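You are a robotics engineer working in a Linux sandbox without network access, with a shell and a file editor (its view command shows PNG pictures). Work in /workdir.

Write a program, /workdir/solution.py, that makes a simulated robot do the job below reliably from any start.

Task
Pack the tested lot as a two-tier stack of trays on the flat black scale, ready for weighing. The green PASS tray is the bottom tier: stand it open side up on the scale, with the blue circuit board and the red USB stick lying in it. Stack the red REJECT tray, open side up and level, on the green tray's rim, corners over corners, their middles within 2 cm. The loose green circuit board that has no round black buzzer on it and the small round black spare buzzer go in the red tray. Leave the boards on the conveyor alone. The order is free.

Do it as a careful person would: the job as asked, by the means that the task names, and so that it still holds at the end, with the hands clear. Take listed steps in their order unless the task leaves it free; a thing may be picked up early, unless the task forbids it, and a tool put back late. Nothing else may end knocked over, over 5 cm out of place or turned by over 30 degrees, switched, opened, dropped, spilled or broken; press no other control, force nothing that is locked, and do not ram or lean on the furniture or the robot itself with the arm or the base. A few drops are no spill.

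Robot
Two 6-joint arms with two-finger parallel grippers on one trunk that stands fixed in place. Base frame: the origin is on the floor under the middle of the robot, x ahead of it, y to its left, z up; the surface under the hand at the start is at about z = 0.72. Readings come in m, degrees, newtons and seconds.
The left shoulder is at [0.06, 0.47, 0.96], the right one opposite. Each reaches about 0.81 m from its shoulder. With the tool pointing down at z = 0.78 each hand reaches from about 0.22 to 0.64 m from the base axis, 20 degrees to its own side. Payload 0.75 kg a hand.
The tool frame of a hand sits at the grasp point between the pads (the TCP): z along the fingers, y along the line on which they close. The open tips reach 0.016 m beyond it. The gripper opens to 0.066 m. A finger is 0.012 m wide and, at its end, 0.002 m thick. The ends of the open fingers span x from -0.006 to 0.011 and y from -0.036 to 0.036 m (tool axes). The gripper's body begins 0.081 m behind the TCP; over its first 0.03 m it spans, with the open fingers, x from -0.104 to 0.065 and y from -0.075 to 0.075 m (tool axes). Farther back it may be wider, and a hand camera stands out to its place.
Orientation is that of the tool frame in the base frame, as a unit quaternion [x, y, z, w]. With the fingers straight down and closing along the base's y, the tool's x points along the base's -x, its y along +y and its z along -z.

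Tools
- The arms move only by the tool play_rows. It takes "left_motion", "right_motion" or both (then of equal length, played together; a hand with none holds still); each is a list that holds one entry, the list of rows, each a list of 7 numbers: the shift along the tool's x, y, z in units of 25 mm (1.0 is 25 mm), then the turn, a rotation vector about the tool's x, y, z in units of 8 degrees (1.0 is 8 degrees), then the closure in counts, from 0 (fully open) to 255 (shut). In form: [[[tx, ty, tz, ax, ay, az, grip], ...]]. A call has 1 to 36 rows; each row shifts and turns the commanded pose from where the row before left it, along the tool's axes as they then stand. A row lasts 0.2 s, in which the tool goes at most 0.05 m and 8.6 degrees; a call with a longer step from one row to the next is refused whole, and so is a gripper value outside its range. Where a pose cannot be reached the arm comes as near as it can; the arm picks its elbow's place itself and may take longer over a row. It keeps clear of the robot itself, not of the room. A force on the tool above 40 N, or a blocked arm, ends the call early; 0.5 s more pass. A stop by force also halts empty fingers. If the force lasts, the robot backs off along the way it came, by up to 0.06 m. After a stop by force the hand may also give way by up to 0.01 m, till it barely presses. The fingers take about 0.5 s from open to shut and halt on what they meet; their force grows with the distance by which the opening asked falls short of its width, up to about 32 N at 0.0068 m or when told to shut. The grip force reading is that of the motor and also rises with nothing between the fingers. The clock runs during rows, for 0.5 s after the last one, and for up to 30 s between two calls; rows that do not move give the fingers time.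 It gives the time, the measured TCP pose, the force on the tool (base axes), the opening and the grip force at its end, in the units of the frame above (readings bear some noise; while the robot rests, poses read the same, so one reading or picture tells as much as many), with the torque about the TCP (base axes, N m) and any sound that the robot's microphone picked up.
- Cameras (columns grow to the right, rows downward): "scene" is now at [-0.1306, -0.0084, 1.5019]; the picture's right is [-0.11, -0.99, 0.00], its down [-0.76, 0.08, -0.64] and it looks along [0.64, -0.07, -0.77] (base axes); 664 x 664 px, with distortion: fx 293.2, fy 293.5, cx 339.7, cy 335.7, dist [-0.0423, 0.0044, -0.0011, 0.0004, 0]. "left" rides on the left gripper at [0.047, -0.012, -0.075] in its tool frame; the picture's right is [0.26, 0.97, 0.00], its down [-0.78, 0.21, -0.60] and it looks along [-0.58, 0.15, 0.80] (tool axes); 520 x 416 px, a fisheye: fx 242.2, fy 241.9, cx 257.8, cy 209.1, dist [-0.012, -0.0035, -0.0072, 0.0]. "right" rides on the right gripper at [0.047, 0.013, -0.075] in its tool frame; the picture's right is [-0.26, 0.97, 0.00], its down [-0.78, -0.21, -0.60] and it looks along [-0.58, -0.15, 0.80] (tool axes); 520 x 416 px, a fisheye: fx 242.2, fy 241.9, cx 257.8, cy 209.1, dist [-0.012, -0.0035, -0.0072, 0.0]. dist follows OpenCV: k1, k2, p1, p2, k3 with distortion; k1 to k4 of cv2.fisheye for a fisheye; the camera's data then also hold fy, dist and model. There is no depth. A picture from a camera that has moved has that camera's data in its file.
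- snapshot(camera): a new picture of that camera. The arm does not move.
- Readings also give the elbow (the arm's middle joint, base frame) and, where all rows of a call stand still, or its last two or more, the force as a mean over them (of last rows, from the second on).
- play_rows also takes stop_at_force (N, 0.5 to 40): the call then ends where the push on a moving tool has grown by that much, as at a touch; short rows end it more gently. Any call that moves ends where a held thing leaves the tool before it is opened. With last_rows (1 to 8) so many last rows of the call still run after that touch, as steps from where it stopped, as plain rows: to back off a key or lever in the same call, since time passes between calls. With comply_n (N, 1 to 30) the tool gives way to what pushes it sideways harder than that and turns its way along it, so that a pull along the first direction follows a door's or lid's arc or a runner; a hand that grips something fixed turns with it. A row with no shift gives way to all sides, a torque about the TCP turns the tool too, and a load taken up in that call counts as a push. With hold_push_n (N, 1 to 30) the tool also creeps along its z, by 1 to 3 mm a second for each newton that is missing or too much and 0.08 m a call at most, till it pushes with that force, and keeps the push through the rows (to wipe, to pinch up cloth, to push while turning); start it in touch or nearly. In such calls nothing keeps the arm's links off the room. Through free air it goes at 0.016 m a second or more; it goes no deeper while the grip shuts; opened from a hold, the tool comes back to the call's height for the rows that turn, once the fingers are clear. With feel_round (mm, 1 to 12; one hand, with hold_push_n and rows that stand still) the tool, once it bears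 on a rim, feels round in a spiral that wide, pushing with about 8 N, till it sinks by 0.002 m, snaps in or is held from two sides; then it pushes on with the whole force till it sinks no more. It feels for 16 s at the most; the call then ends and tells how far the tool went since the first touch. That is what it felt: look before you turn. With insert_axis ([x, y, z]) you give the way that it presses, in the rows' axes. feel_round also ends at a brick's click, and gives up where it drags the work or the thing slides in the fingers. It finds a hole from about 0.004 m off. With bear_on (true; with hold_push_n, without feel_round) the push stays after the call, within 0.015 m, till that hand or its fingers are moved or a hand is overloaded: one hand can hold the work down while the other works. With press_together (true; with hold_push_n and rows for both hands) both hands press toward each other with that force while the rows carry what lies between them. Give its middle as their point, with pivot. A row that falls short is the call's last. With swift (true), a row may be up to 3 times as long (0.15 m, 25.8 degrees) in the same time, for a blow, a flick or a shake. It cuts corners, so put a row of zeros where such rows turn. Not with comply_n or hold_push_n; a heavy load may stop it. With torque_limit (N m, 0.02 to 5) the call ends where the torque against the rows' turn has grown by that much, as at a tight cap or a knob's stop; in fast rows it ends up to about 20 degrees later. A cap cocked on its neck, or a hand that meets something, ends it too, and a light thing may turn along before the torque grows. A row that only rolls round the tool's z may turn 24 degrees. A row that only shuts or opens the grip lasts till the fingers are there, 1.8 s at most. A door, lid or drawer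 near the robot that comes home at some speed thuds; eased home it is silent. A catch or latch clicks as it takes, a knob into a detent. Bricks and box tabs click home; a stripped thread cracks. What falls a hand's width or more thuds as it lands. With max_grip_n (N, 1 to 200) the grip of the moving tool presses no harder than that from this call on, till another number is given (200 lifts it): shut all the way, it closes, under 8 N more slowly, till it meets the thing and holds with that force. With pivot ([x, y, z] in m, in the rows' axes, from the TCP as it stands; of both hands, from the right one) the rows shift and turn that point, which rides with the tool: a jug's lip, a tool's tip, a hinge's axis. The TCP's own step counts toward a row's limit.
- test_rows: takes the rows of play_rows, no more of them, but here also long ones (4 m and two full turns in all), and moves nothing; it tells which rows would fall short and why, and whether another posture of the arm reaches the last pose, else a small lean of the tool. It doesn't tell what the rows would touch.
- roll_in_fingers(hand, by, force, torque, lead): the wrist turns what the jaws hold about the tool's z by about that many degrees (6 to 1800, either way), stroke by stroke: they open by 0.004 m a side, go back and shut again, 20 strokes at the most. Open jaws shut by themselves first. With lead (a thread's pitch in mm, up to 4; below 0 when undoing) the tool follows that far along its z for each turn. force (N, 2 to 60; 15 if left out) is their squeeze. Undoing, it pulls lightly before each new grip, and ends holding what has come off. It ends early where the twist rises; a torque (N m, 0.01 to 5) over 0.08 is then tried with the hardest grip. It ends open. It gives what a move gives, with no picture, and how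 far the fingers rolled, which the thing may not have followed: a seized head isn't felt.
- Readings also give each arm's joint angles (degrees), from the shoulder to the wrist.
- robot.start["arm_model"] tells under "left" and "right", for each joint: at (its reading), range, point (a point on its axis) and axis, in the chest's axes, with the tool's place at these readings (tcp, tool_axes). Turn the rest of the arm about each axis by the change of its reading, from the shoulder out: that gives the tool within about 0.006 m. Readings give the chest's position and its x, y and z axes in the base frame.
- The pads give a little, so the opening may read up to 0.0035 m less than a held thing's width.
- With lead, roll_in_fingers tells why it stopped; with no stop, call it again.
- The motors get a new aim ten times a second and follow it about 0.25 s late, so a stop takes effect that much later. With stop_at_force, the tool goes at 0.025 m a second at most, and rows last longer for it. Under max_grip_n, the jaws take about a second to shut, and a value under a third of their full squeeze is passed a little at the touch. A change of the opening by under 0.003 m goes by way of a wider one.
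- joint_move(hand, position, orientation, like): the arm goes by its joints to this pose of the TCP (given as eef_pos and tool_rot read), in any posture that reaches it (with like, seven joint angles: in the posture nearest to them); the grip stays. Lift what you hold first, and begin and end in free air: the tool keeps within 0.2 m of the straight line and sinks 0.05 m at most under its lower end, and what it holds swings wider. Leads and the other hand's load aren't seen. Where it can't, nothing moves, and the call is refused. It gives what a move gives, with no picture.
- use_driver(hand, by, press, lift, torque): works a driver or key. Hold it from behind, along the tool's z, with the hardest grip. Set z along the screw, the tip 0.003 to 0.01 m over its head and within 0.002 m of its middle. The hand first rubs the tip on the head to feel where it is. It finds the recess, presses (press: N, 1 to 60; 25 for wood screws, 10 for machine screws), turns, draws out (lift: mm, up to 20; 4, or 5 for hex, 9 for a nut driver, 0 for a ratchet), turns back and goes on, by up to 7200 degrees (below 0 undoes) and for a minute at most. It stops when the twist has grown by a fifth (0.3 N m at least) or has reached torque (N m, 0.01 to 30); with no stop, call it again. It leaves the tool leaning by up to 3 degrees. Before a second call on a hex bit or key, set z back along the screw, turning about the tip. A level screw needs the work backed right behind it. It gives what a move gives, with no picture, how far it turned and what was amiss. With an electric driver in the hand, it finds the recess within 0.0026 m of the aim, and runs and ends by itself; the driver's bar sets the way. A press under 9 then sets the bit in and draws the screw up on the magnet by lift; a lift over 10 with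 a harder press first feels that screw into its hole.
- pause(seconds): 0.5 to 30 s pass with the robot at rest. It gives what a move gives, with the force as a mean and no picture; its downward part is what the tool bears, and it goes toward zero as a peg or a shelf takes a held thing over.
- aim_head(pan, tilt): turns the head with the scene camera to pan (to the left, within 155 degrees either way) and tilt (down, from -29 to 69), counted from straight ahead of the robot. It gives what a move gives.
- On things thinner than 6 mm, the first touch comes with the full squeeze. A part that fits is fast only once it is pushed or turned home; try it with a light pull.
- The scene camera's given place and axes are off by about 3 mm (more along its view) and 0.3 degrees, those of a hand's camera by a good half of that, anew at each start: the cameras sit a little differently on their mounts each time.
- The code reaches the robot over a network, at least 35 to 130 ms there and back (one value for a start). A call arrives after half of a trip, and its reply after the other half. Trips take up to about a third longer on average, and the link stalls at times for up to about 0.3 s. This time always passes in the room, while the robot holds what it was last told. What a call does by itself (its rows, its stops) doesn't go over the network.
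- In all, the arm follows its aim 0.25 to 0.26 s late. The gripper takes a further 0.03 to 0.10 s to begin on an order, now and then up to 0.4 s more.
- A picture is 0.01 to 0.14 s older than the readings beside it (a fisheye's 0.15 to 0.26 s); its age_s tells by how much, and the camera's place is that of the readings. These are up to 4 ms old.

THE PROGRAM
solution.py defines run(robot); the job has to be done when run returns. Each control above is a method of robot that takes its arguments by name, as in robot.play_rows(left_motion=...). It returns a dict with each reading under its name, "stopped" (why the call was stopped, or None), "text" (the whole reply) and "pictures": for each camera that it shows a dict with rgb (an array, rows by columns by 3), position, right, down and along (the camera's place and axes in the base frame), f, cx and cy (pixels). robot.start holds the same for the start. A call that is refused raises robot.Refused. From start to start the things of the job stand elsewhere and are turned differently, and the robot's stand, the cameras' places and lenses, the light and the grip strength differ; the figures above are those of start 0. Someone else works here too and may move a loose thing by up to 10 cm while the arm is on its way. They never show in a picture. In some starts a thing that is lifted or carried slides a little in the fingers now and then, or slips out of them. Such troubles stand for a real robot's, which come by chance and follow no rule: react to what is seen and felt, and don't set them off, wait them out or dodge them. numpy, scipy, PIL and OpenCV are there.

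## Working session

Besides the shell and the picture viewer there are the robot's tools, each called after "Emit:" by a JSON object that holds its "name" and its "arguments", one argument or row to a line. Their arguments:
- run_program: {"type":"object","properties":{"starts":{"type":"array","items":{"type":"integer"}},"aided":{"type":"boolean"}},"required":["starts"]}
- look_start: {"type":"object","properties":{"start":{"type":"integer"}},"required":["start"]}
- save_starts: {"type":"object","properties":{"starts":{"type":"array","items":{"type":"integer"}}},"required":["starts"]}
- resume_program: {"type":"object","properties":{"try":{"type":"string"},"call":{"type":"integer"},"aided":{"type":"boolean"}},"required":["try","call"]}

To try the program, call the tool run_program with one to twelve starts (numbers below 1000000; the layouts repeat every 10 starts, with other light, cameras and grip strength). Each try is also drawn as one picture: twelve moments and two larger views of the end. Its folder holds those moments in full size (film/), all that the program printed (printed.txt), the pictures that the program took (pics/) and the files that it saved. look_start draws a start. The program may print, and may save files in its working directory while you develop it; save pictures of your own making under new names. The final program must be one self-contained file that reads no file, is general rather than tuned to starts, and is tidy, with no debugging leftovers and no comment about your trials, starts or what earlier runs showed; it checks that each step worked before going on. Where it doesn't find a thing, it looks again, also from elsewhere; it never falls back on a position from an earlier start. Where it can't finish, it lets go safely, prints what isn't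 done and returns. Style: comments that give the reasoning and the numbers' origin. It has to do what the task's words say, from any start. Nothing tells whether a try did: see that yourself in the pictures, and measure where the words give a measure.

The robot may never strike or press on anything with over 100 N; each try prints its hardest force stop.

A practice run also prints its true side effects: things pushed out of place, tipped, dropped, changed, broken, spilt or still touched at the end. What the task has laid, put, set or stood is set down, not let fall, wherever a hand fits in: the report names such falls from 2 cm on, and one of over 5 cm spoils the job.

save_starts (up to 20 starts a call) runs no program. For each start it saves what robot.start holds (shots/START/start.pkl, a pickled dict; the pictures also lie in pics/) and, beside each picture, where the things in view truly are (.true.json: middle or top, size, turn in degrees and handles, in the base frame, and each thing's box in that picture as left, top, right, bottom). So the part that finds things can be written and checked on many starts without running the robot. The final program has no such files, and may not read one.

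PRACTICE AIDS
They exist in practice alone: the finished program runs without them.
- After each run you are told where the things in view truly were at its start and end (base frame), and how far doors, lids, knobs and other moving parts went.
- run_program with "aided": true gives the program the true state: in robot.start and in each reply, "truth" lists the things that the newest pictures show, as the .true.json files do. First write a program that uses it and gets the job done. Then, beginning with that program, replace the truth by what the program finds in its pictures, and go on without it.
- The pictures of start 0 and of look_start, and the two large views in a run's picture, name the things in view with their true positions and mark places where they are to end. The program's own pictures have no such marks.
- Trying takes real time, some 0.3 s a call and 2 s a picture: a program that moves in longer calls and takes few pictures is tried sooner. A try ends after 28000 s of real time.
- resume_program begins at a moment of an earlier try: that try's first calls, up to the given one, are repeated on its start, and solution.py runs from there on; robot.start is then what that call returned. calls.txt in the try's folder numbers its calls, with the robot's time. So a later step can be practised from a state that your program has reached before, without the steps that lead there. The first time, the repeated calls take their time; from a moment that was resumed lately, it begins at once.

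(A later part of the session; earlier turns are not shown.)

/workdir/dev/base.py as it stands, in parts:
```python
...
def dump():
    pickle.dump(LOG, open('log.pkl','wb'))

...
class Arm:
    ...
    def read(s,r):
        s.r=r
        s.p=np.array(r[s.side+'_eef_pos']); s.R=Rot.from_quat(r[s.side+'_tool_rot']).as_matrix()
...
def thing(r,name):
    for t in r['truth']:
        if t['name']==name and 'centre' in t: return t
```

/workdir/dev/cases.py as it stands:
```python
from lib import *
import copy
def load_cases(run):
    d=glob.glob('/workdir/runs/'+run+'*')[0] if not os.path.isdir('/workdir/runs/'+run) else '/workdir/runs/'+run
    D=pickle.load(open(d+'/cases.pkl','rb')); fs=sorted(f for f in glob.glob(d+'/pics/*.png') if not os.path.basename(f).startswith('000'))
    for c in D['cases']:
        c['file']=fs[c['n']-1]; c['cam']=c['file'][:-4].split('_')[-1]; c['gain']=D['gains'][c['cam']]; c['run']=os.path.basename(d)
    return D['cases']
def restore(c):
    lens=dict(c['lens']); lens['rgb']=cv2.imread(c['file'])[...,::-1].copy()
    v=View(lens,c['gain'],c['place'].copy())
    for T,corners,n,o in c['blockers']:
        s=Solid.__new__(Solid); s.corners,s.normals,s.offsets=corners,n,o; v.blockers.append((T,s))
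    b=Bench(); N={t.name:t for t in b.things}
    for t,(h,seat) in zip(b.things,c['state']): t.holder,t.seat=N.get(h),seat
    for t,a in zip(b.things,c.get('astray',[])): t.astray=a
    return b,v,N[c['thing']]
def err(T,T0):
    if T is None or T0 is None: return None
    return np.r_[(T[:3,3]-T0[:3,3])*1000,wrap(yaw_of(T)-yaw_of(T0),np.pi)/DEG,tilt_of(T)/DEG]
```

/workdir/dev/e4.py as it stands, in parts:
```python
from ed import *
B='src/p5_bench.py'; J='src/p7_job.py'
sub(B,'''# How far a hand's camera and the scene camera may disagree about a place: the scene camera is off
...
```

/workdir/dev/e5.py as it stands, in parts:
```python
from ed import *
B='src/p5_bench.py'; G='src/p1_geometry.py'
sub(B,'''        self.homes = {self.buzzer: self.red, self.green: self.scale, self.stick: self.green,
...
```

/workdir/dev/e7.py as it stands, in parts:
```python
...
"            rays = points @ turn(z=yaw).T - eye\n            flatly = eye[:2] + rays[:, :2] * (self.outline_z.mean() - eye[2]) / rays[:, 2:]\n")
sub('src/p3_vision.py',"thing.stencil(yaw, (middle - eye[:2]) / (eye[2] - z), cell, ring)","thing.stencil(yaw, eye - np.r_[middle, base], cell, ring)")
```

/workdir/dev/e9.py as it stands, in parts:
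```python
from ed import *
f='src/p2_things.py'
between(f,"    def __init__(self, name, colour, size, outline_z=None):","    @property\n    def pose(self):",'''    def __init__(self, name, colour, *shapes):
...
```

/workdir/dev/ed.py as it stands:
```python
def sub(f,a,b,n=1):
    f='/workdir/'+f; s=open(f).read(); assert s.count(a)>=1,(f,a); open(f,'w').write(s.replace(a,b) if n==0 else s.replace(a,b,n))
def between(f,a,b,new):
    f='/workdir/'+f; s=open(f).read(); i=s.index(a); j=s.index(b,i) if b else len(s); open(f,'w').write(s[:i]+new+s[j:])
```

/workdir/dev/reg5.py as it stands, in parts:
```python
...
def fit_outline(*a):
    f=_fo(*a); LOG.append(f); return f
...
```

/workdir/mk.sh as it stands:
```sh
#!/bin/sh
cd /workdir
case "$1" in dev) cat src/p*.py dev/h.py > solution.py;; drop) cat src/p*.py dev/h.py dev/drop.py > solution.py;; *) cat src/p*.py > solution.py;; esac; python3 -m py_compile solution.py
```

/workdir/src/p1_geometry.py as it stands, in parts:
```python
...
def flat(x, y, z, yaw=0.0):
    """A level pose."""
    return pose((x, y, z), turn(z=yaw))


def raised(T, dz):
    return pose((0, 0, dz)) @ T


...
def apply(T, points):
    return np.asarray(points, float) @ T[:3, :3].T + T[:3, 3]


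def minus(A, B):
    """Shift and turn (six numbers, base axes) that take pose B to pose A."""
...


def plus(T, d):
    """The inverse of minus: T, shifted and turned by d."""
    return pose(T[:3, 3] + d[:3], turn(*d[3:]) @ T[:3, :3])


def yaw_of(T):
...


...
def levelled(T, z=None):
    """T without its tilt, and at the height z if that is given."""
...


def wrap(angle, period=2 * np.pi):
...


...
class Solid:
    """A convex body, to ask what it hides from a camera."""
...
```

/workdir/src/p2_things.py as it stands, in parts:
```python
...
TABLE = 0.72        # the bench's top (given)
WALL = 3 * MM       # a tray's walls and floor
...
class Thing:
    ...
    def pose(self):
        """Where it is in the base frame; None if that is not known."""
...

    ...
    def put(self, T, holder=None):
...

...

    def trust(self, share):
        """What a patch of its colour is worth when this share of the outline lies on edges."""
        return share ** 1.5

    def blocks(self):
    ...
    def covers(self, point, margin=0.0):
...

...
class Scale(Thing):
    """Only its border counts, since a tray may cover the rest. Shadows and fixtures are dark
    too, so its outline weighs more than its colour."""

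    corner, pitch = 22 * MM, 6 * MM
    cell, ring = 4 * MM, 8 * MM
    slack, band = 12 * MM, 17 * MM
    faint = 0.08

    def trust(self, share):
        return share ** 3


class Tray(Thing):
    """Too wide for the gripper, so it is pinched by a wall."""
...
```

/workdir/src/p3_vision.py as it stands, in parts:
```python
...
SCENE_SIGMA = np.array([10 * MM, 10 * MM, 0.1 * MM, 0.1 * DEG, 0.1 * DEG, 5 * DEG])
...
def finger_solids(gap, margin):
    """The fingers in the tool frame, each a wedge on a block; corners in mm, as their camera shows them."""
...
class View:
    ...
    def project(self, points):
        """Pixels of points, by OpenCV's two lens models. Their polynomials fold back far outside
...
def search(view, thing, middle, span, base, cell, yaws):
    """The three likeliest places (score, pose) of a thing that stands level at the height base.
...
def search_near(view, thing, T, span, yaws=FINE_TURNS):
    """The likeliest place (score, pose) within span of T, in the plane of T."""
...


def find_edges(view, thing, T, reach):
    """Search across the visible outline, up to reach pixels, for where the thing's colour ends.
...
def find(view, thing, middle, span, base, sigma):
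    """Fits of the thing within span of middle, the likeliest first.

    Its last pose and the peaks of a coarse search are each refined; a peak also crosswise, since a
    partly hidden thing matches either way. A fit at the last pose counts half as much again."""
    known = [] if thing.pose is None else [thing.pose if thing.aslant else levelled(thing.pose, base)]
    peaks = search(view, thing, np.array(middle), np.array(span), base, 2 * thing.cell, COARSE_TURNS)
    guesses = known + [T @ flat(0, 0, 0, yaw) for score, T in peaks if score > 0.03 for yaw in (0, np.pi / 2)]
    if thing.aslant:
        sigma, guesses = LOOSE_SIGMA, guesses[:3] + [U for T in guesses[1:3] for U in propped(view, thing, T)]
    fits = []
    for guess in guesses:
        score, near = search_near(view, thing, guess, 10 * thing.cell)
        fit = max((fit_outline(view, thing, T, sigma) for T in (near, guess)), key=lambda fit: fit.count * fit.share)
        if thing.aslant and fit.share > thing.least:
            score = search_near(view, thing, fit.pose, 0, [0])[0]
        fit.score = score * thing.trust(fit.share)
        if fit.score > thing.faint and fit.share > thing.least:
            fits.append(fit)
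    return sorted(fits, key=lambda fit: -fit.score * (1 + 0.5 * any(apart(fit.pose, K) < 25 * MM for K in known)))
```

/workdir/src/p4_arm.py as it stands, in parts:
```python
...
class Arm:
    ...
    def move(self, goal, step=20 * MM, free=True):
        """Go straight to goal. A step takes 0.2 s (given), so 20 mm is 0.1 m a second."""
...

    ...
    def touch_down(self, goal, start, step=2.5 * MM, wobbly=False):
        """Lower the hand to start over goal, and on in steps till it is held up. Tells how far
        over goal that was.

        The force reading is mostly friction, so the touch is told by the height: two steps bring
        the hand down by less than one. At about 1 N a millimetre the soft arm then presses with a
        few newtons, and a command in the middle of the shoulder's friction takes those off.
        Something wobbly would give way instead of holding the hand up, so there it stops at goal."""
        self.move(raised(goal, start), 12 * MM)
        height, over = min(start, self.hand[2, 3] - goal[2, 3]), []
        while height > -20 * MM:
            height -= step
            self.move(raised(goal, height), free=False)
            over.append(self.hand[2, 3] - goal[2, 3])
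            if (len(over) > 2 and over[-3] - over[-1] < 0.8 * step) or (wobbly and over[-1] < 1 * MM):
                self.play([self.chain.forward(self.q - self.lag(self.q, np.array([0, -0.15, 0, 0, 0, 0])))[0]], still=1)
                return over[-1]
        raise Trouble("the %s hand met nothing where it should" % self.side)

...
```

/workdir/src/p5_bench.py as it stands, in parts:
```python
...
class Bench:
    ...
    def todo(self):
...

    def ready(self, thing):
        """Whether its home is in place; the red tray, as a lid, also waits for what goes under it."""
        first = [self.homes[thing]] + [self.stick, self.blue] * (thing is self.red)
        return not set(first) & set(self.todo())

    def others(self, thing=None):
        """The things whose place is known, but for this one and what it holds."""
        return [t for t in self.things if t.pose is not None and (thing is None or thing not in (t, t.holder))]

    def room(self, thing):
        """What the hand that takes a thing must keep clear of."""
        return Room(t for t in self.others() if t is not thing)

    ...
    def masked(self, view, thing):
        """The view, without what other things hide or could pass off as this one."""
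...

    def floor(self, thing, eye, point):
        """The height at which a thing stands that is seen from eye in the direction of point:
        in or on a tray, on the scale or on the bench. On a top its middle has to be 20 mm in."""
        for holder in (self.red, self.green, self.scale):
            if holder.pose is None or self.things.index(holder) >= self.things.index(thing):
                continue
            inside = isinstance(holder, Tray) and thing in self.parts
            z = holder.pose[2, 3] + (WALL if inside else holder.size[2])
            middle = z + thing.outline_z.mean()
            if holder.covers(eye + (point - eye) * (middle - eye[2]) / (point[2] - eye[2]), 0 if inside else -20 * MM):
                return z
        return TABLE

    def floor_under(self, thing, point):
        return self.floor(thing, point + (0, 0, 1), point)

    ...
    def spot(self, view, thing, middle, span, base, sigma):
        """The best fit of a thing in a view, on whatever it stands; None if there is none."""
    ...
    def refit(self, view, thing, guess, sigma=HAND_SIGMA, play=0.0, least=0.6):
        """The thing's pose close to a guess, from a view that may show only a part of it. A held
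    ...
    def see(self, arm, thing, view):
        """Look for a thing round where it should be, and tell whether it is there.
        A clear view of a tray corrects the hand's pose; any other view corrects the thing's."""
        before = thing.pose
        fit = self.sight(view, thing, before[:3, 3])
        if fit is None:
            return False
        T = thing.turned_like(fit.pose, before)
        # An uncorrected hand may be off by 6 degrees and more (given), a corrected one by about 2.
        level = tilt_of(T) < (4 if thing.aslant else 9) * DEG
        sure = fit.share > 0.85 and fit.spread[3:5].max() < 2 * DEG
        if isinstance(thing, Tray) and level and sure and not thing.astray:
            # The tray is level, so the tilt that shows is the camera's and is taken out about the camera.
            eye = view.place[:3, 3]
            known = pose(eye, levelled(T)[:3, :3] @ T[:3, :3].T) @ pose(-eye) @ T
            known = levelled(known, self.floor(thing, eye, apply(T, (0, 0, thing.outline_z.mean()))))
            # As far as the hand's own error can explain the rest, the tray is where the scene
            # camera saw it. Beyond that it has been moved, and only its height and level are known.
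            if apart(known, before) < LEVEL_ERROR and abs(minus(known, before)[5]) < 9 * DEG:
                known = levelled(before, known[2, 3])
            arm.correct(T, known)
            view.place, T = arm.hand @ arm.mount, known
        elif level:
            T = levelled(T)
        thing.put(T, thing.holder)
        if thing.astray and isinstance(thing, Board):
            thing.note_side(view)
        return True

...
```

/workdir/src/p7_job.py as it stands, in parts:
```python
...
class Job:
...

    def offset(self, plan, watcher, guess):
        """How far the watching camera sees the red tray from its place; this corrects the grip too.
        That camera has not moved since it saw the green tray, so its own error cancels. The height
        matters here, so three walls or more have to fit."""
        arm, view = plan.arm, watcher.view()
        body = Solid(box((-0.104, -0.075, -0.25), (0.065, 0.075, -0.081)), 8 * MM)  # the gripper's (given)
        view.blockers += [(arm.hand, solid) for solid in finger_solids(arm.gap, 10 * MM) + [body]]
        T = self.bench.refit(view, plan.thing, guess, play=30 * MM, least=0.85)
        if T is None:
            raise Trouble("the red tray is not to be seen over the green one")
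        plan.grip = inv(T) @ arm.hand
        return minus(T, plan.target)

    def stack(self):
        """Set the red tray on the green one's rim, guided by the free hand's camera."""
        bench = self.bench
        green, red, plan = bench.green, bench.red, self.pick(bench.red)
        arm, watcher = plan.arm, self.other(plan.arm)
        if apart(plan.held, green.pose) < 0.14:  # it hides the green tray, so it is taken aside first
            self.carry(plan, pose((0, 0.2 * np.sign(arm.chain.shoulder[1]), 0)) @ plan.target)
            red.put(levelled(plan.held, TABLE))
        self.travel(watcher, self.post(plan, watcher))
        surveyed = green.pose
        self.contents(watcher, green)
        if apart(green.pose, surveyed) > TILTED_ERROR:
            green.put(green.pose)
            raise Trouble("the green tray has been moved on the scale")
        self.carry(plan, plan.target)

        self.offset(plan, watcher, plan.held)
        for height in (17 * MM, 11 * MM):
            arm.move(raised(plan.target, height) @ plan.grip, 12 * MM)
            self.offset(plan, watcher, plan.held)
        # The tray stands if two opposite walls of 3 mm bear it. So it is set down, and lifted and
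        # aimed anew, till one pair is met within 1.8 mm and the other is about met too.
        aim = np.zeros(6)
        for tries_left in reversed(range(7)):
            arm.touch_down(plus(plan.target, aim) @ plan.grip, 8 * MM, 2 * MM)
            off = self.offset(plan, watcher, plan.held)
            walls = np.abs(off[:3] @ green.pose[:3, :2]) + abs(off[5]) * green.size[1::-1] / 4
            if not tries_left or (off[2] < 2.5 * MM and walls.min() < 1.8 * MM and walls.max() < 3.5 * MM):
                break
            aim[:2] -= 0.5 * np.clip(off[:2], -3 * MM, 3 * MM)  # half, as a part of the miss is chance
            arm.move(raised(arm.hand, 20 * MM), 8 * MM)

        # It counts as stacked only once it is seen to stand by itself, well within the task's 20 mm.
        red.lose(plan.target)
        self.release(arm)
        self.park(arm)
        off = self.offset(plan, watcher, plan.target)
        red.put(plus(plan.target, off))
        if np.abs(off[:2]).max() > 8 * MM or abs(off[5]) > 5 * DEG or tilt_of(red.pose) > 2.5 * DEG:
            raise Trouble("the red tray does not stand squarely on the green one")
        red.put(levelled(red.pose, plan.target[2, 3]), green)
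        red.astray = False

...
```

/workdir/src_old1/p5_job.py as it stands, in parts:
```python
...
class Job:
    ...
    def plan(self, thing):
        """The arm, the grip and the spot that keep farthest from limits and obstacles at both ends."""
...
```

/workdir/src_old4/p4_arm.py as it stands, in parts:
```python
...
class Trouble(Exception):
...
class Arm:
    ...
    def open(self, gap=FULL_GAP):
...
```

View /workdir/v/a.png

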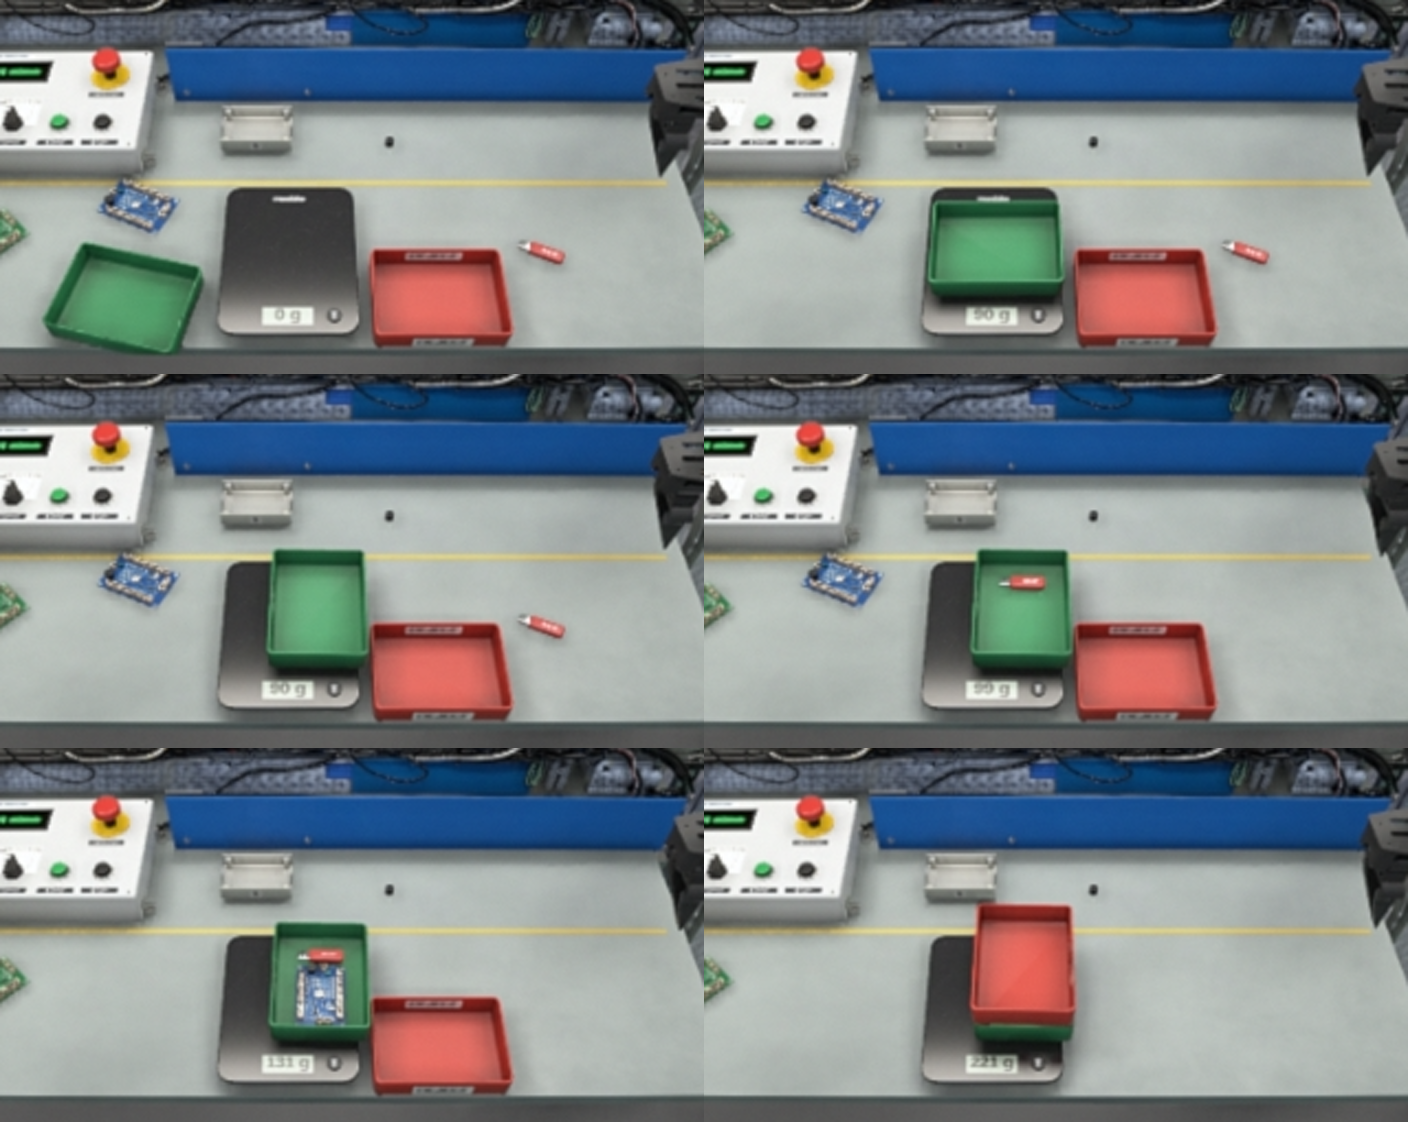

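```bash
cd /workdir/dev && cat > t93.py <<'E'
from cases import *
C=[c for c in load_cases('022_start93') if c['kind']=='spot' and c['thing']=='scale' and c['cam']=='scene']
ims=[]
for c in C[:3]:
    b,v,t=restore(c); T0=c['truth']['scale']; v=b.masked(v,t)
    peaks=search(v,t,np.array(BENCH_MIDDLE),np.array(BENCH_SPAN),TABLE,2*t.cell,COARSE_TURNS)
    print('known',err(t.pose,T0))
    for s,T in peaks:
        print(' peak %.2f'%s,err(T,T0))
        for yaw in (0,np.pi/2):
            g=T@flat(0,0,0,yaw); sc,near=search_near(v,t,g,10*t.cell)
            for U in (near,g):
                f=fit_outline(v,t,U,SCENE_SIGMA); print('    %.2f share %.2f n %d'%(sc,f.share,f.shown),err(U,T0),err(f.pose,T0))
    g=plus(T0,np.r_[.004,0,0,0,0,0]); f=fit_outline(v,t,g,SCENE_SIGMA); print(' true start: score %.2f share %.2f'%(search_near(v,t,g,0.008,[0])[0],f.share),f.shown,err(f.pose,T0))
    m=v.map('dark'); im=np.clip((m+280)*2.2,0,255).astype(np.uint8); im=cv2.cvtColor(im,cv2.COLOR_GRAY2BGR)
    im=cv2.resize(im,None,fx=5,fy=5,interpolation=cv2.INTER_CUBIC)
    pts,ac,found,w=find_edges(v,t,f.pose,2.5)
    for a,bb,ww in zip(v.project(apply(f.pose,pts)),found,w):
        cv2.circle(im,tuple(np.round((a+.5)*5).astype(int)),2,(0,255,0) if ww>.3 and np.linalg.norm(a-bb)<1.2 else (0,0,255),-1)
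    ims.append(im[300*5:400*5,285*5:380*5])
cv2.imwrite('../v/a.png',np.hstack(ims))
E
python3 t93.py
```

```text
known None
 peak 0.19 [ 18.  17.   0. -90.   0.]
    0.22 share 0.65 n 108 [ 22.  25.   0. -85.   0.] [ 25.3  27.2   0.  -89.7   0. ]
    0.22 share 0.53 n 108 [ 18.  17.   0. -90.   0.] [25.4 12.   0.  89.8  0. ]
    0.24 share 0.64 n 108 [ 2. -3.  0.  5.  0.] [ 0.7  1.1 -0.   1.   0. ]
    0.24 share 0.21 n 108 [18. 17.  0.  0.  0.] [ 5.5 21.3 -0.  -0.   0. ]
 peak 0.08 [250. 281.   0.   0.   0.]
    0.10 share 0.62 n 63 [250. 277.   0.   0.   0.] [250.2 275.7  -0.   -0.1   0. ]
    0.10 share 0.60 n 63 [250. 281.   0.   0.   0.] [250.2 275.8  -0.   -0.1   0. ]
    0.04 share 0.44 n 75 [230. 273.   0. -85.   0.] [225.3 274.7  -0.  -89.8   0. ]
    0.04 share 0.07 n 70 [250. 281.   0. -90.   0.] [245.4 280.9  -0.   88.6   0. ]
 peak 0.03 [210. 529.   0.  45.   0.]
    0.05 share 0.33 n 57 [198.7 517.7   0.   50.    0. ] [198.2 520.2   0.   47.1   0. ]
    0.05 share 0.30 n 56 [210. 529.   0.  45.   0.] [206.7 531.3  -0.   44.7   0. ]
    0.01 share 0.34 n 53 [210. 512.   0. -50.   0.] [214.8 505.4  -0.  -47.6   0. ]
    0.01 share 0.09 n 54 [210. 529.   0. -45.   0.] [212.2 528.4   0.  -45.3   0. ]
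 true start: score 0.21 share 0.65 108 [ 0.6 -0.2 -0.  -0.3  0. ]
known [-7.5 -1.6  0.   0.8  0. ]
 peak 0.26 [ 18.   9.   0. -90.   0.]
    0.29 share 0.76 n 103 [ 26. -19.   0. -90.   0.] [ 26.8 -23.6  -0.  -89.7   0. ]
    0.29 share 0.58 n 98 [ 18.   9.   0. -90.   0.] [ 26.4   8.8  -0.  -89.9   0. ]
    0.14 share 0.65 n 84 [ 2. -3.  0.  5.  0.] [ 0.4  1.3 -0.   0.1  0. ]
    0.14 share 0.38 n 82 [18.  9.  0.  0.  0.] [18.   1.4 -0.   0.1  0. ]
 peak 0.08 [250. 281.   0.   0.   0.]
    0.10 share 0.59 n 63 [250. 277.   0.   0.   0.] [250.2 275.   -0.   -0.2   0. ]
    0.10 share 0.59 n 63 [250. 281.   0.   0.   0.] [250.2 275.4  -0.   -0.2   0. ]
    0.04 share 0.45 n 75 [230. 273.   0. -85.   0.] [225.3 274.9  -0.  -89.8   0. ]
    0.04 share 0.06 n 70 [250. 281.   0. -90.   0.] [245.6 280.9  -0.   88.6   0. ]
 peak 0.06 [194. 521.   0.  45.   0.]
    0.07 share 0.31 n 61 [185.5 518.2   0.   45.    0. ] [186.8 517.7  -0.   43.9   0. ]
    0.07 share 0.31 n 59 [194. 521.   0.  45.   0.] [192.7 522.8   0.   44.4   0. ]
    0.02 share 0.39 n 54 [208.1 512.5   0.  -50.    0. ] [211.  506.5  -0.  -47.4   0. ]
    0.02 share 0.09 n 58 [194. 521.   0. -45.   0.] [196.  521.5   0.  -45.2   0. ]
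 true start: score 0.14 share 0.65 84 [ 0.4  1.3 -0.  -0.   0. ]
known [ 26.8 -23.6  -0.  -89.7   0. ]
 peak 0.22 [ 26. -31.   0. -90.   0.]
    0.26 share 0.68 n 82 [ 30. -27.   0. -90.   0.] [ 27.7 -25.9  -0.  -89.6   0. ]
    0.26 share 0.68 n 82 [ 26. -31.   0. -90.   0.] [ 27.6 -26.   -0.  -89.6   0. ]
    0.11 share 0.38 n 89 [26. -3.  0.  0.  0.] [27.8 -0.9 -0.  -0.7  0. ]
    0.11 share 0.04 n 83 [ 26. -31.   0.   0.   0.] [ 27.5 -31.    0.   -0.1   0. ]
 peak 0.08 [250. 281.   0.   0.   0.]
    0.10 share 0.59 n 63 [250. 277.   0.   0.   0.] [250.2 275.9  -0.   -0.3   0. ]
    0.10 share 0.59 n 63 [250. 281.   0.   0.   0.] [250.2 276.2  -0.   -0.3   0. ]
    0.04 share 0.44 n 75 [230. 273.   0. -85.   0.] [225.3 274.8  -0.  -89.8   0. ]
    0.04 share 0.06 n 70 [250. 281.   0. -90.   0.] [245.7 280.9  -0.   88.6   0. ]
 peak 0.06 [194. 529.   0.  45.   0.]
    0.07 share 0.33 n 61 [185.5 526.2   0.   45.    0. ] [187.2 524.8  -0.   44.4   0. ]
    0.07 share 0.36 n 59 [194. 529.   0.  45.   0.] [192.8 530.2  -0.   44.3   0. ]
    0.02 share 0.38 n 50 [225.1 526.2   0.  -45.    0. ] [225.4 527.    0.  -45.6   0. ]
    0.02 share 0.07 n 59 [194. 529.   0. -45.   0.] [192.2 533.2   0.  -45.    0. ]
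 true start: score 0.06 share 0.64 86 [ 5.7 -0.6 -0.  -0.5  0. ]
```

View /workdir/v/a.png

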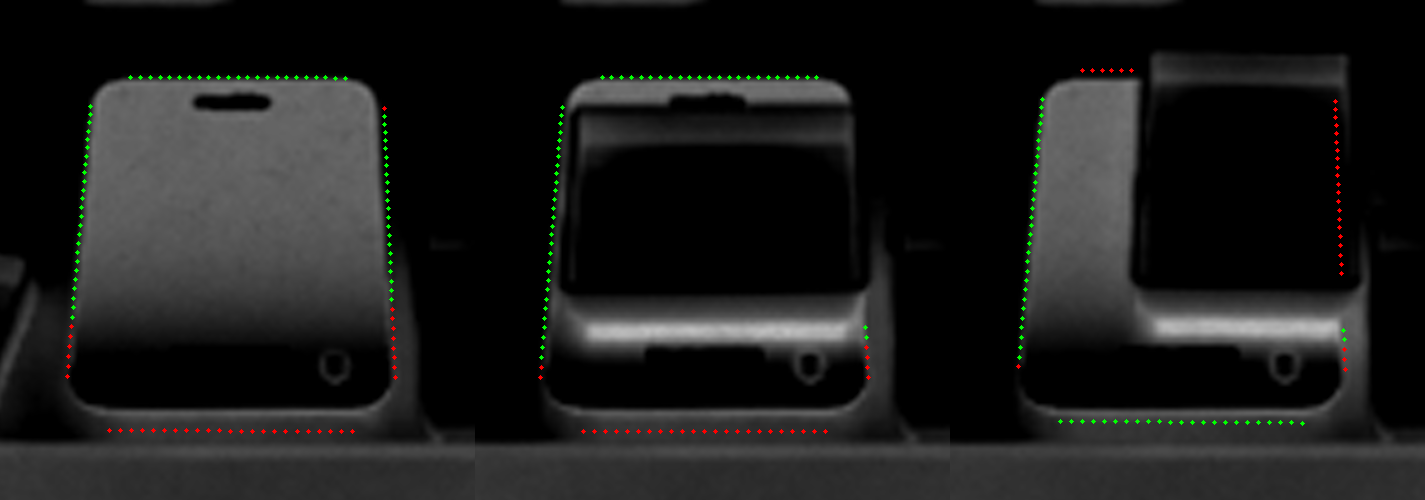

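```bash
cd /workdir/dev && ls ../runs | wc -l; ls ../runs/*/cases.pkl | wc -l; ls ../shots | wc -l; cat > sc.py <<'E'
from cases import *
from multiprocessing import Pool
def one(run):
    out=[]
    try: C=[c for c in load_cases(run) if c['kind']=='spot' and c['thing']=='scale' and c['cam']=='scene']
    except Exception as e: return out
    for i,c in enumerate(C[:3]):
        try: b,v,t=restore(c)
        except Exception: break
        T0=c['truth']['scale']
        if T0 is None: continue
        v=b.masked(v,t); t.faint=0.0
        fits=find(v,t,BENCH_MIDDLE,BENCH_SPAN,TABLE,SCENE_SIGMA)
        R=X=W=0
        for f in fits:
            e=err(f.pose,T0)
            if abs(e[3])>45: X=max(X,f.score)
            elif np.hypot(*e[:2])<17: R=max(R,f.score)
            else: W=max(W,f.score)
        out.append((run,i,R,X,W))
    return out
if __name__=='__main__':
    runs=[os.path.basename(os.path.dirname(f)) for f in sorted(glob.glob('/workdir/runs/*/cases.pkl'))]
    res=sum(Pool(2).map(one,runs),[])
    pickle.dump(res,open('sc.pkl','wb'))
    A=np.array([r[2:] for r in res]); print(len(A)); np.set_printoptions(precision=3)
    for k,n in enumerate('RXW'): print(n,np.percentile(A[:,k],[0,1,5,25,50,75,95,99,100]))
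    for r in sorted(res,key=lambda r:r[2]/max(r[3],r[4],1e-3))[:14]: print(r[0],r[1],'%.3f %.3f %.3f'%r[2:])
E
time python3 sc.py
```

```text
114
85
20
254
R [0.    0.052 0.091 0.159 0.222 0.327 0.397 0.425 0.466]
X [0.    0.006 0.017 0.04  0.05  0.06  0.073 0.086 0.124]
W [0.    0.    0.    0.    0.007 0.016 0.024 0.035 0.047]
022_start93 2 0.000 0.084 0.020
022_start93 1 0.045 0.124 0.020
022_start93 0 0.062 0.060 0.023
021_start82 2 0.063 0.046 0.017
011_start43 2 0.137 0.084 0.014
011_start53 1 0.148 0.090 0.011
022_start95 2 0.085 0.049 0.016
021_start82 1 0.112 0.063 0.016
011_start43 1 0.153 0.083 0.012
011_start59 2 0.068 0.037 0.000
009_start33 2 0.164 0.088 0.010
021_start89 2 0.067 0.035 0.000
009_start33 1 0.141 0.073 0.009
010_start43 2 0.158 0.082 0.008
real	2m16.693s
user	4m20.796s
sys	0m3.307s
```

```bash
cd /workdir && cut -c1-200 runs/022_start97/log.txt | sed -n '/PLAN red tray/,$p' | grep -vE "refit (buzzer|green board)|see .* (buzzer|green board)"
```

```text
[118] PLAN red tray right lean -0 [78.5 -1.  29. ] spot [0. 0.]
[121] see right red tray True  0.97 1.00 [0.6 0.6] err [ 1.   1.4  0.  -0.   0. ] shift [ 1.2  2.8 -1.8] [ 0.  -0.1 -0.3]
[126]   refit red tray 1.00 77 [-0.2  0.3 -0.4 -0.   0.1  0. ] err [ 0.8  1.7 -0.4 -0.   0.1]
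[130] picked red tray gap 2.2
[132] see left green tray True  0.84 1.00 [0.5 0.9] err [ 1.8  5.9 -0.   0.3  0. ] shift [2.7 9.5 2.3] [-1.6  1.9  1.8]
[132] see left blue board True  0.67 0.98 [1.4 2.1] err [1.4 5.6 3.3 0.5 0. ]
[132] see left USB stick True  0.97 1.00 [3.  2.7] err [-4.6  7.1  2.6  0.9  0. ]
[135]   refit red tray 1.00 69 [-0.8  1.8 -0.9 -1.4  0.6  0.4] err [1.4 5.1 0.5 1.1 1.8]
[135]    stack off [ 0.6 -0.8 18.5 -1.7  0.6 -0.3] true [ 1.  0. 18. -1.  0.] 1
[137]   refit red tray 1.00 70 [ 0.   0.1 -0.2 -0.1  0.5  0.1] err [1.3 5.8 1.3 0.7 0.6]
[137]    stack off [-0.5  0.9 15.3 -0.3  0.5  0.4] true [ 0.  1. 14.  0.  0.] 1
[139]   refit red tray 1.00 70 [-0.1  0.1  0.4 -0.1  0.4 -0.1] err [1.9 5.7 3.2 0.8 0.4]
[139]    stack off [ 2.1  0.7 11.2 -0.   0.4 -0.5] true [ 2.  1.  8. -1.  0.] 2
[147] touch right over 1.2 hand-goal [ 2.5  3.8  1.5  1.1 -0.5 -0.4] deficits [-1.8  2.5  1.4  2.9  3.1  5.1  7. ]
[148] TRUE MOVE pass tray [3. 4. 0.] tilt 0
[148] TRUE MOVE circuit board [2. 4. 0.] tilt 0
[148] TRUE MOVE usb stick [3. 5. 0.] tilt 0
[148]   refit red tray 1.00 69 [-0.3 -0.2 -0.3 -0.4  0.5  0.3] err [1.8 6.  2.8 0.2 0.7]
[148]    stack off [ 3.   4.   2.8  0.7 -0.  -0.2] true [0. 0. 0. 0. 0.] 2
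[156] touch right over 1.4 hand-goal [ 0.8  0.8  1.4  0.5 -0.5 -0.4] deficits [ 1.  -0.1 -0.4 -0.3  1.9  3.4]
[157]   refit red tray 1.00 70 [ 0.   0.2  1.   0.4  0.  -0. ] err [2.  6.7 3.1 0.9 1. ]
[157]    stack off [ 0.1 -0.3  3.1  0.9 -0.5 -0.4] true [-3. -5.  0. -1.  0.] 2
[164] touch right over 2.0 hand-goal [ 1.   1.   2.1  0.2 -0.4  0.1] deficits [-0.9 -0.6  0.2  1.7  2.9]
[165]   refit red tray 1.00 68 [ 0.  -0.3 -0.1 -0.   0.3 -0.1] err [1.3 6.3 2.2 0.4 0.2]
[165]    stack off [-0.6 -0.6  2.2  0.1 -0.1  0.1] true [-3. -5.  0.  0.  0.] 2
[171]   refit red tray 1.00 94 [-0.8  0.3 -0.8 -0.1  0.5 -0.1] err [ 1.1  6.2 -0.8  0.3  0.5]
[171]    stack off [-0.8  0.3 -0.8 -0.1  0.5 -0.1] true [-3. -4.  0.  0.  0.] 0
[171] STACKED [-0.3 -0.8 35.  -0.1  0. ] true [-4.  3. 35.  0.] tilt 0
[173]   refit red tray 1.00 108 [-1.2 -0.7 -0.  -0.   0.   0.1] err [-0.1  5.5 -0.   0.4  0. ]
[173] stands True [0]
[173] survey scale[-3  6  0  1] green tray*[-2  1  0  0] red tray*[0 5 0 0] green board[-8  3  0  0] buzzer[ -4   8   0 -29]
[173] PLAN buzzer right lean -14 [ 4.8 -0.  17. ] spot [ 50. -27.]
[175] see right red tray True  0.96 1.00 [0.6 0.7] err [-0.1  5.5 -0.   0.4  0. ] shift [ 1.2  6.6 -2. ] [0.3 0.1 0.4]
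[190] touch right over -1.1 hand-goal [ 1.4  1.  -0.9  0.1 -0.1  0.1] deficits [-1.1 -0.   0.6  1.6  0.1 -0.1  1.   3.5]
[191] picked buzzer gap 11.6
[193]   refit red tray 1.00 30 [ 0.3  1.4  0.3  0.3 -0.1  0.1] err [0.2 6.9 0.3 0.5 0.3]
[205] touch right over -2.5 hand-goal [ 0.1 -0.2 -2.2  0.1  0.   0.2] deficits [ 1.  -0.8 -0.7  1.4  1.1  0.8  0.9  3.2  5.5]
[210] see right red tray True  0.97 1.00 [0.6 0.6] err [ 3.2  4.9 -0.   1.5  0. ] shift [ 4.1  5.8 -2. ] [0.5 0.1 1.3]
[210] LAID buzzer red tray seat [ 53.6 -29.3   3.  -30.    0. ] true [-51.5  28.1   4.   -1. ] tilt 0
[212]   refit red tray 1.00 108 [-2.6  0.1 -0.  -0.   0.  -0.8] err [ 0.5  4.9 -0.   0.7  0. ]
[212] stands True [0]
[212] survey scale[-3  6  0  1] green tray*[-6  1  0 -1] red tray*[1 5 0 1] green board[-9  3  0  0]
[212] PLAN green board left lean -21 [16.7 24.2 22.1] spot [-8.7  0. ]
[214] see left red tray True  0.98 1.00 [0.6 0.7] err [ 0.5  4.9 -0.   0.7  0. ] shift [1.5 9.1 3.3] [-1.4  2.1  2. ]
[229] touch left over 1.8 hand-goal [ 2.9 -1.3  1.9 -0.5 -1.1 -1. ] deficits [-0.1  0.   0.2  0.3  1.   1.5  3.3  5.4]
[230] picked green board gap 4.3
[232]   refit red tray 1.00 30 [ 0.2  0.7 -0.2 -0.2  0.2 -0.3] err [ 0.8  5.7 -0.2  0.4  0.3]
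[242] touch left over -0.5 hand-goal [-0.  -1.  -0.4 -0.3 -0.2 -0.4] deficits [ 1.8 -0.9  0.9 -1.3 -1.3  1.2  2.5]
[247] see left red tray True  0.98 1.00 [0.5 0.7] err [ 0.8  5.7 -0.   0.4  0. ] shift [2.4 9.2 3.5] [-1.4  2.1  1.7]
[247] LAID green board red tray seat [-6.   3.4  3.  -1.4  0. ] true [ 6.1 -3.9  4.  -1. ] tilt 0
[249]   refit red tray 1.00 108 [-0.3 -0.7 -0.  -0.   0.   0.2] err [ 0.5  5.  -0.   0.6  0. ]
[249] stands True [0]
[249] survey scale[-3  6  0  1] green tray*[-6  1  0 -1] red tray*[0 5 0 1]
[249] END cpu 85 t 469.6 | green tray [ 16.   8.  18. -89.] tilt 0 | USB stick [-44.3 -18.2   4.   87. ] tilt 0 | blue board [19.   0.7  4.  -1. ] tilt 0 | red tray [-1.9  7.  35.  -2. ] tilt 0 | buzz
```

```bash
cd /workdir && python3 - <<'E'
import glob,re,numpy as np
rows=[]
for f in sorted(glob.glob('runs/*/log.txt')):
    s=open(f).read()
    for m in re.finditer(r'picked red tray(.*?)STACKED \[(.*?)\] true \[(.*?)\]',s,re.S):
        body=m.group(1).split('picked red tray')[-1]
        n=len(re.findall(r'touch ',body)); mv=re.findall(r'TRUE MOVE pass tray (\[.*?\])',body)
        t=np.array(m.group(3).split(),float); b=np.array(m.group(2).split(),float)
        e=re.search(r'END.*red tray \[(.*?)\]',s); e=np.array(e.group(1).split(),float) if e else np.zeros(4)
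        rows.append((f.split('/')[1],n,t[:2],b[:2],e[:2],mv))
import collections
print(len(rows),collections.Counter(r[1] for r in rows))
for r in rows:
    if np.abs(r[2]).max()>=3 or r[5] or np.abs(r[4]).max()>3.5: print(*r)
E
```

```text
72 Counter({1: 52, 2: 14, 3: 4, 4: 1, 7: 1})
008_start4 1 [2.1 3. ] [ 1.1 -2.7] [2.1 3. ] []
009_start35 3 [-1.  3.] [ 3.  -4.4] [-1.  3.] []
010_start41 3 [-2.1  5. ] [ 2.4 -4.3] [-2.1  5. ] []
011_start51 2 [ 3.  -0.9] [-2.6  0.3] [ 3.  -0.9] []
011_start53 1 [ 3.1 -2.9] [ 2.9 -2.6] [ 3.1 -2.9] []
014_start64 7 [ 31. -28.] [-4.4  7.1] [ 31. -28.] ['[5. 4. 0.]', '[4. 9. 0.]']
015_start69 1 [-1.  0.] [ 2.1 -0.2] [ 5. -1.] []
022_start97 3 [-4.  3.] [-0.3 -0.8] [-1.9  7. ] ['[3. 4. 0.]']
```

```bash
cd /workdir && cp -r src src_old6 && cd dev && python3 - <<'E'
from ed import *
f='src/p2_things.py'
sub(f,'''    def trust(self, share):
        """What a patch of its colour is worth when this share of the outline lies on edges."""
        return share ** 1.5
''','''    def trust(self, fit):
        """What a patch of its colour is worth, by the share of the outline that lies on edges."""
        return fit.share ** 1.5
''')
sub(f,'''    slack, band = 12 * MM, 17 * MM
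    faint = 0.08

    def trust(self, share):
        return share ** 3
''','''    slack, band = 12 * MM, 17 * MM
    faint = 0.05

    def trust(self, fit):
        """It is read from the robot's side. A sheen can hide its near end, so that the rest looks
        like a scale that stands crosswise; only a clear view is believed in that."""
        return fit.share ** 3 * (1 if abs(wrap(yaw_of(fit.pose), np.pi)) < 45 * DEG else 0.2)
''')
sub(f,'''    def trust(self, share):
        return 0.5 + 0.5 * share''','''    def trust(self, fit):
        return 0.5 + 0.5 * fit.share''')
sub('src/p3_vision.py','thing.trust(fit.share)','thing.trust(fit)')
sub('src/p4_arm.py','        while height > -20 * MM:\n','        while height > -35 * MM:  # the goal may be wrong by as much as a tray is high\n')
f='src/p5_bench.py'
between(f,'    def ready(self, thing):','    def others(','''    def ready(self, thing):
        """Whether its home is in place; the red tray, as a lid, also waits for what goes under it.
        Parts that lie on the scale before the green tray does are packed wherever their trays stand."""
        if self.green.holder is None and self.scale.pose is not None:
            in_way = [t for t in self.parts if t.holder is None and t.pose is not None
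                      and any(self.scale.covers(corner, -10 * MM) for corner in apply(t.pose, t.corners))]
            if in_way:
                return thing in in_way
        first = [self.homes[thing]] + [self.stick, self.blue] * (thing is self.red)
        return not set(first) & set(self.todo())

''')
between(f,'    def floor(self, thing, eye, point):','    def floor_under(','''    def floor(self, thing, eye, point):
        """The height at which a thing stands that is seen from eye in the direction of point: in or
        on a tray, on the scale or on the bench. A part that seems less than 20 mm in on a top more
        likely lies beside it; a tray that seems 20 mm out is too wide to stand beside it."""
        for holder in (self.red, self.green, self.scale):
            if holder.pose is None or self.things.index(holder) >= self.things.index(thing):
                continue
            inside = isinstance(holder, Tray) and thing in self.parts
            z = holder.pose[2, 3] + (WALL if inside else holder.size[2])
            middle = eye + (point - eye) * (z + thing.outline_z.mean() - eye[2]) / (point[2] - eye[2])
            if holder.covers(middle, 0 if inside else -20 * MM if thing in self.parts else 20 * MM):
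                return z
        return TABLE

''')
sub(f,'self.floor(thing, eye, apply(T, (0, 0, thing.outline_z.mean()))))','self.floor(thing, eye, apply(known, (0, 0, thing.outline_z.mean()))))')
f='src/p7_job.py'
between(f,'    def offset(self, plan, watcher, guess):','    def stack(self):','''    def watch(self, plan, watcher):
        """The watching camera's view, without the hand that holds the red tray."""
        arm, view = plan.arm, watcher.view()
        body = Solid(box((-0.104, -0.075, -0.25), (0.065, 0.075, -0.081)), 8 * MM)  # the gripper's (given)
        view.blockers += [(arm.hand, solid) for solid in finger_solids(arm.gap, 10 * MM) + [body]]
        return view

    def offset(self, plan, watcher, guess):
        """How far the watching camera sees the red tray from its place; this corrects the grip too.
        That camera has not moved since it saw the green tray, so its own error cancels. The height
        matters here, so three walls or more have to fit."""
        T = self.bench.refit(self.watch(plan, watcher), plan.thing, guess, play=30 * MM, least=0.85)
        if T is None:
            raise Trouble("the red tray is not to be seen over the green one")
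        plan.grip = inv(T) @ plan.arm.hand
        return minus(T, plan.target)

    def lift_off(self, plan, watcher):
        """Lift the red tray off again, and see whether it has dragged the green one along. Held 30 mm
        off towards a corner it shows two walls of that, which are enough as their height is known."""
        arm, green = plan.arm, plan.home
        arm.move(raised(arm.hand, 20 * MM), 8 * MM)
        arm.move(pose((-30 * MM, 30 * MM * np.sign(arm.chain.shoulder[1]), 0)) @ arm.hand, 12 * MM)
        view = self.watch(plan, watcher)
        view.blockers.append((plan.held, Solid(plan.thing.corners, 6 * MM)))
        T = self.bench.refit(view, green, green.pose, SCENE_SIGMA)
        if T is None:
            raise Trouble("the green tray is not to be seen under the red one")
        green.put(levelled(T, green.pose[2, 3]), green.holder)
        arm.move(raised(plan.target, 20 * MM) @ plan.grip, 12 * MM)

''')
sub(f,'''        self.offset(plan, watcher, plan.held)
        for height in (17 * MM, 11 * MM):
            arm.move(raised(plan.target, height) @ plan.grip, 12 * MM)
            self.offset(plan, watcher, plan.held)
        # The tray stands''','''        self.offset(plan, watcher, plan.held)
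        # The tray stands''')
sub(f,'''            arm.touch_down(plus(plan.target, aim) @ plan.grip, 8 * MM, 2 * MM)
''','''            for height in (17 * MM, 11 * MM):
                arm.move(raised(plus(plan.target, aim), height) @ plan.grip, 12 * MM)
                self.offset(plan, watcher, plan.held)
            arm.touch_down(plus(plan.target, aim) @ plan.grip, 8 * MM, 2 * MM)
''')
sub(f,'''as a part of the miss is chance
            arm.move(raised(arm.hand, 20 * MM), 8 * MM)
''','''as a part of the miss is chance
            self.lift_off(plan, watcher)
''')
E
cd .. && ./mk.sh dev && awk 'length>120' src/*.py
```

```text
(no output)
```

```bash
cd /workdir/dev && python3 - <<'E'
from ed import *
sub('src/p7_job.py','if np.abs(off[:2]).max() > 8 * MM or','if np.abs(off[:3]).max() > 8 * MM or')
E
cat > t2.py <<'E'
from cases import *
for run in ('022_start93','022_start94'):
    for c in [c for c in load_cases(run) if c['kind']=='spot' and c['thing'] in('scale','green tray') and c['cam']=='scene'][:8]:
        b,v,t=restore(c); f=b.spot(v,t,*c['args']); print(run,c['call'],t.name,None if f is None else ('%.2f'%f.score,err(f.pose,c['truth'][t.name])))
E
python3 t2.py; cd .. && ./mk.sh dev
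```

```text
022_start93 6 scale ('0.06', array([ 0.7,  1.1, -0. ,  1. ,  0. ]))
022_start93 6 green tray ('0.23', array([ 3.5, -1.3, -0. ,  0.3,  0. ]))
022_start93 34 scale None
022_start93 34 green tray ('0.86', array([ 4.9,  1. , -0. ,  0.8,  0. ]))
022_start93 61 scale None
022_start93 61 green tray ('0.59', array([6.3, 0.9, 0. , 0.2, 0. ]))
022_start93 94 scale None
022_start93 94 green tray ('0.61', array([6.4, 0.9, 0. , 0.1, 0. ]))
022_start94 6 scale ('0.35', array([ 8.4,  4.8, -0. ,  0.2,  0. ]))
022_start94 6 green tray ('0.70', array([ 6.4,  6.4, -0. , -0.1,  0. ]))
022_start94 34 scale ('0.21', array([ 8.2,  6.3, -0. ,  1.2,  0. ]))
022_start94 34 green tray ('0.69', array([9.5, 4.5, 0. , 0.4, 0. ]))
022_start94 66 scale ('0.11', array([ 8.4,  4.5, -0. ,  0.2,  0. ]))
022_start94 66 green tray ('0.63', array([ 9.1,  4.7,  0. , -0.6,  0. ]))
022_start94 88 scale ('0.06', array([ 8.6,  4.9, -0. , -0. ,  0. ]))
022_start94 88 green tray ('0.61', array([10.1,  3.2, -0. , -0.7,  0. ]))
```

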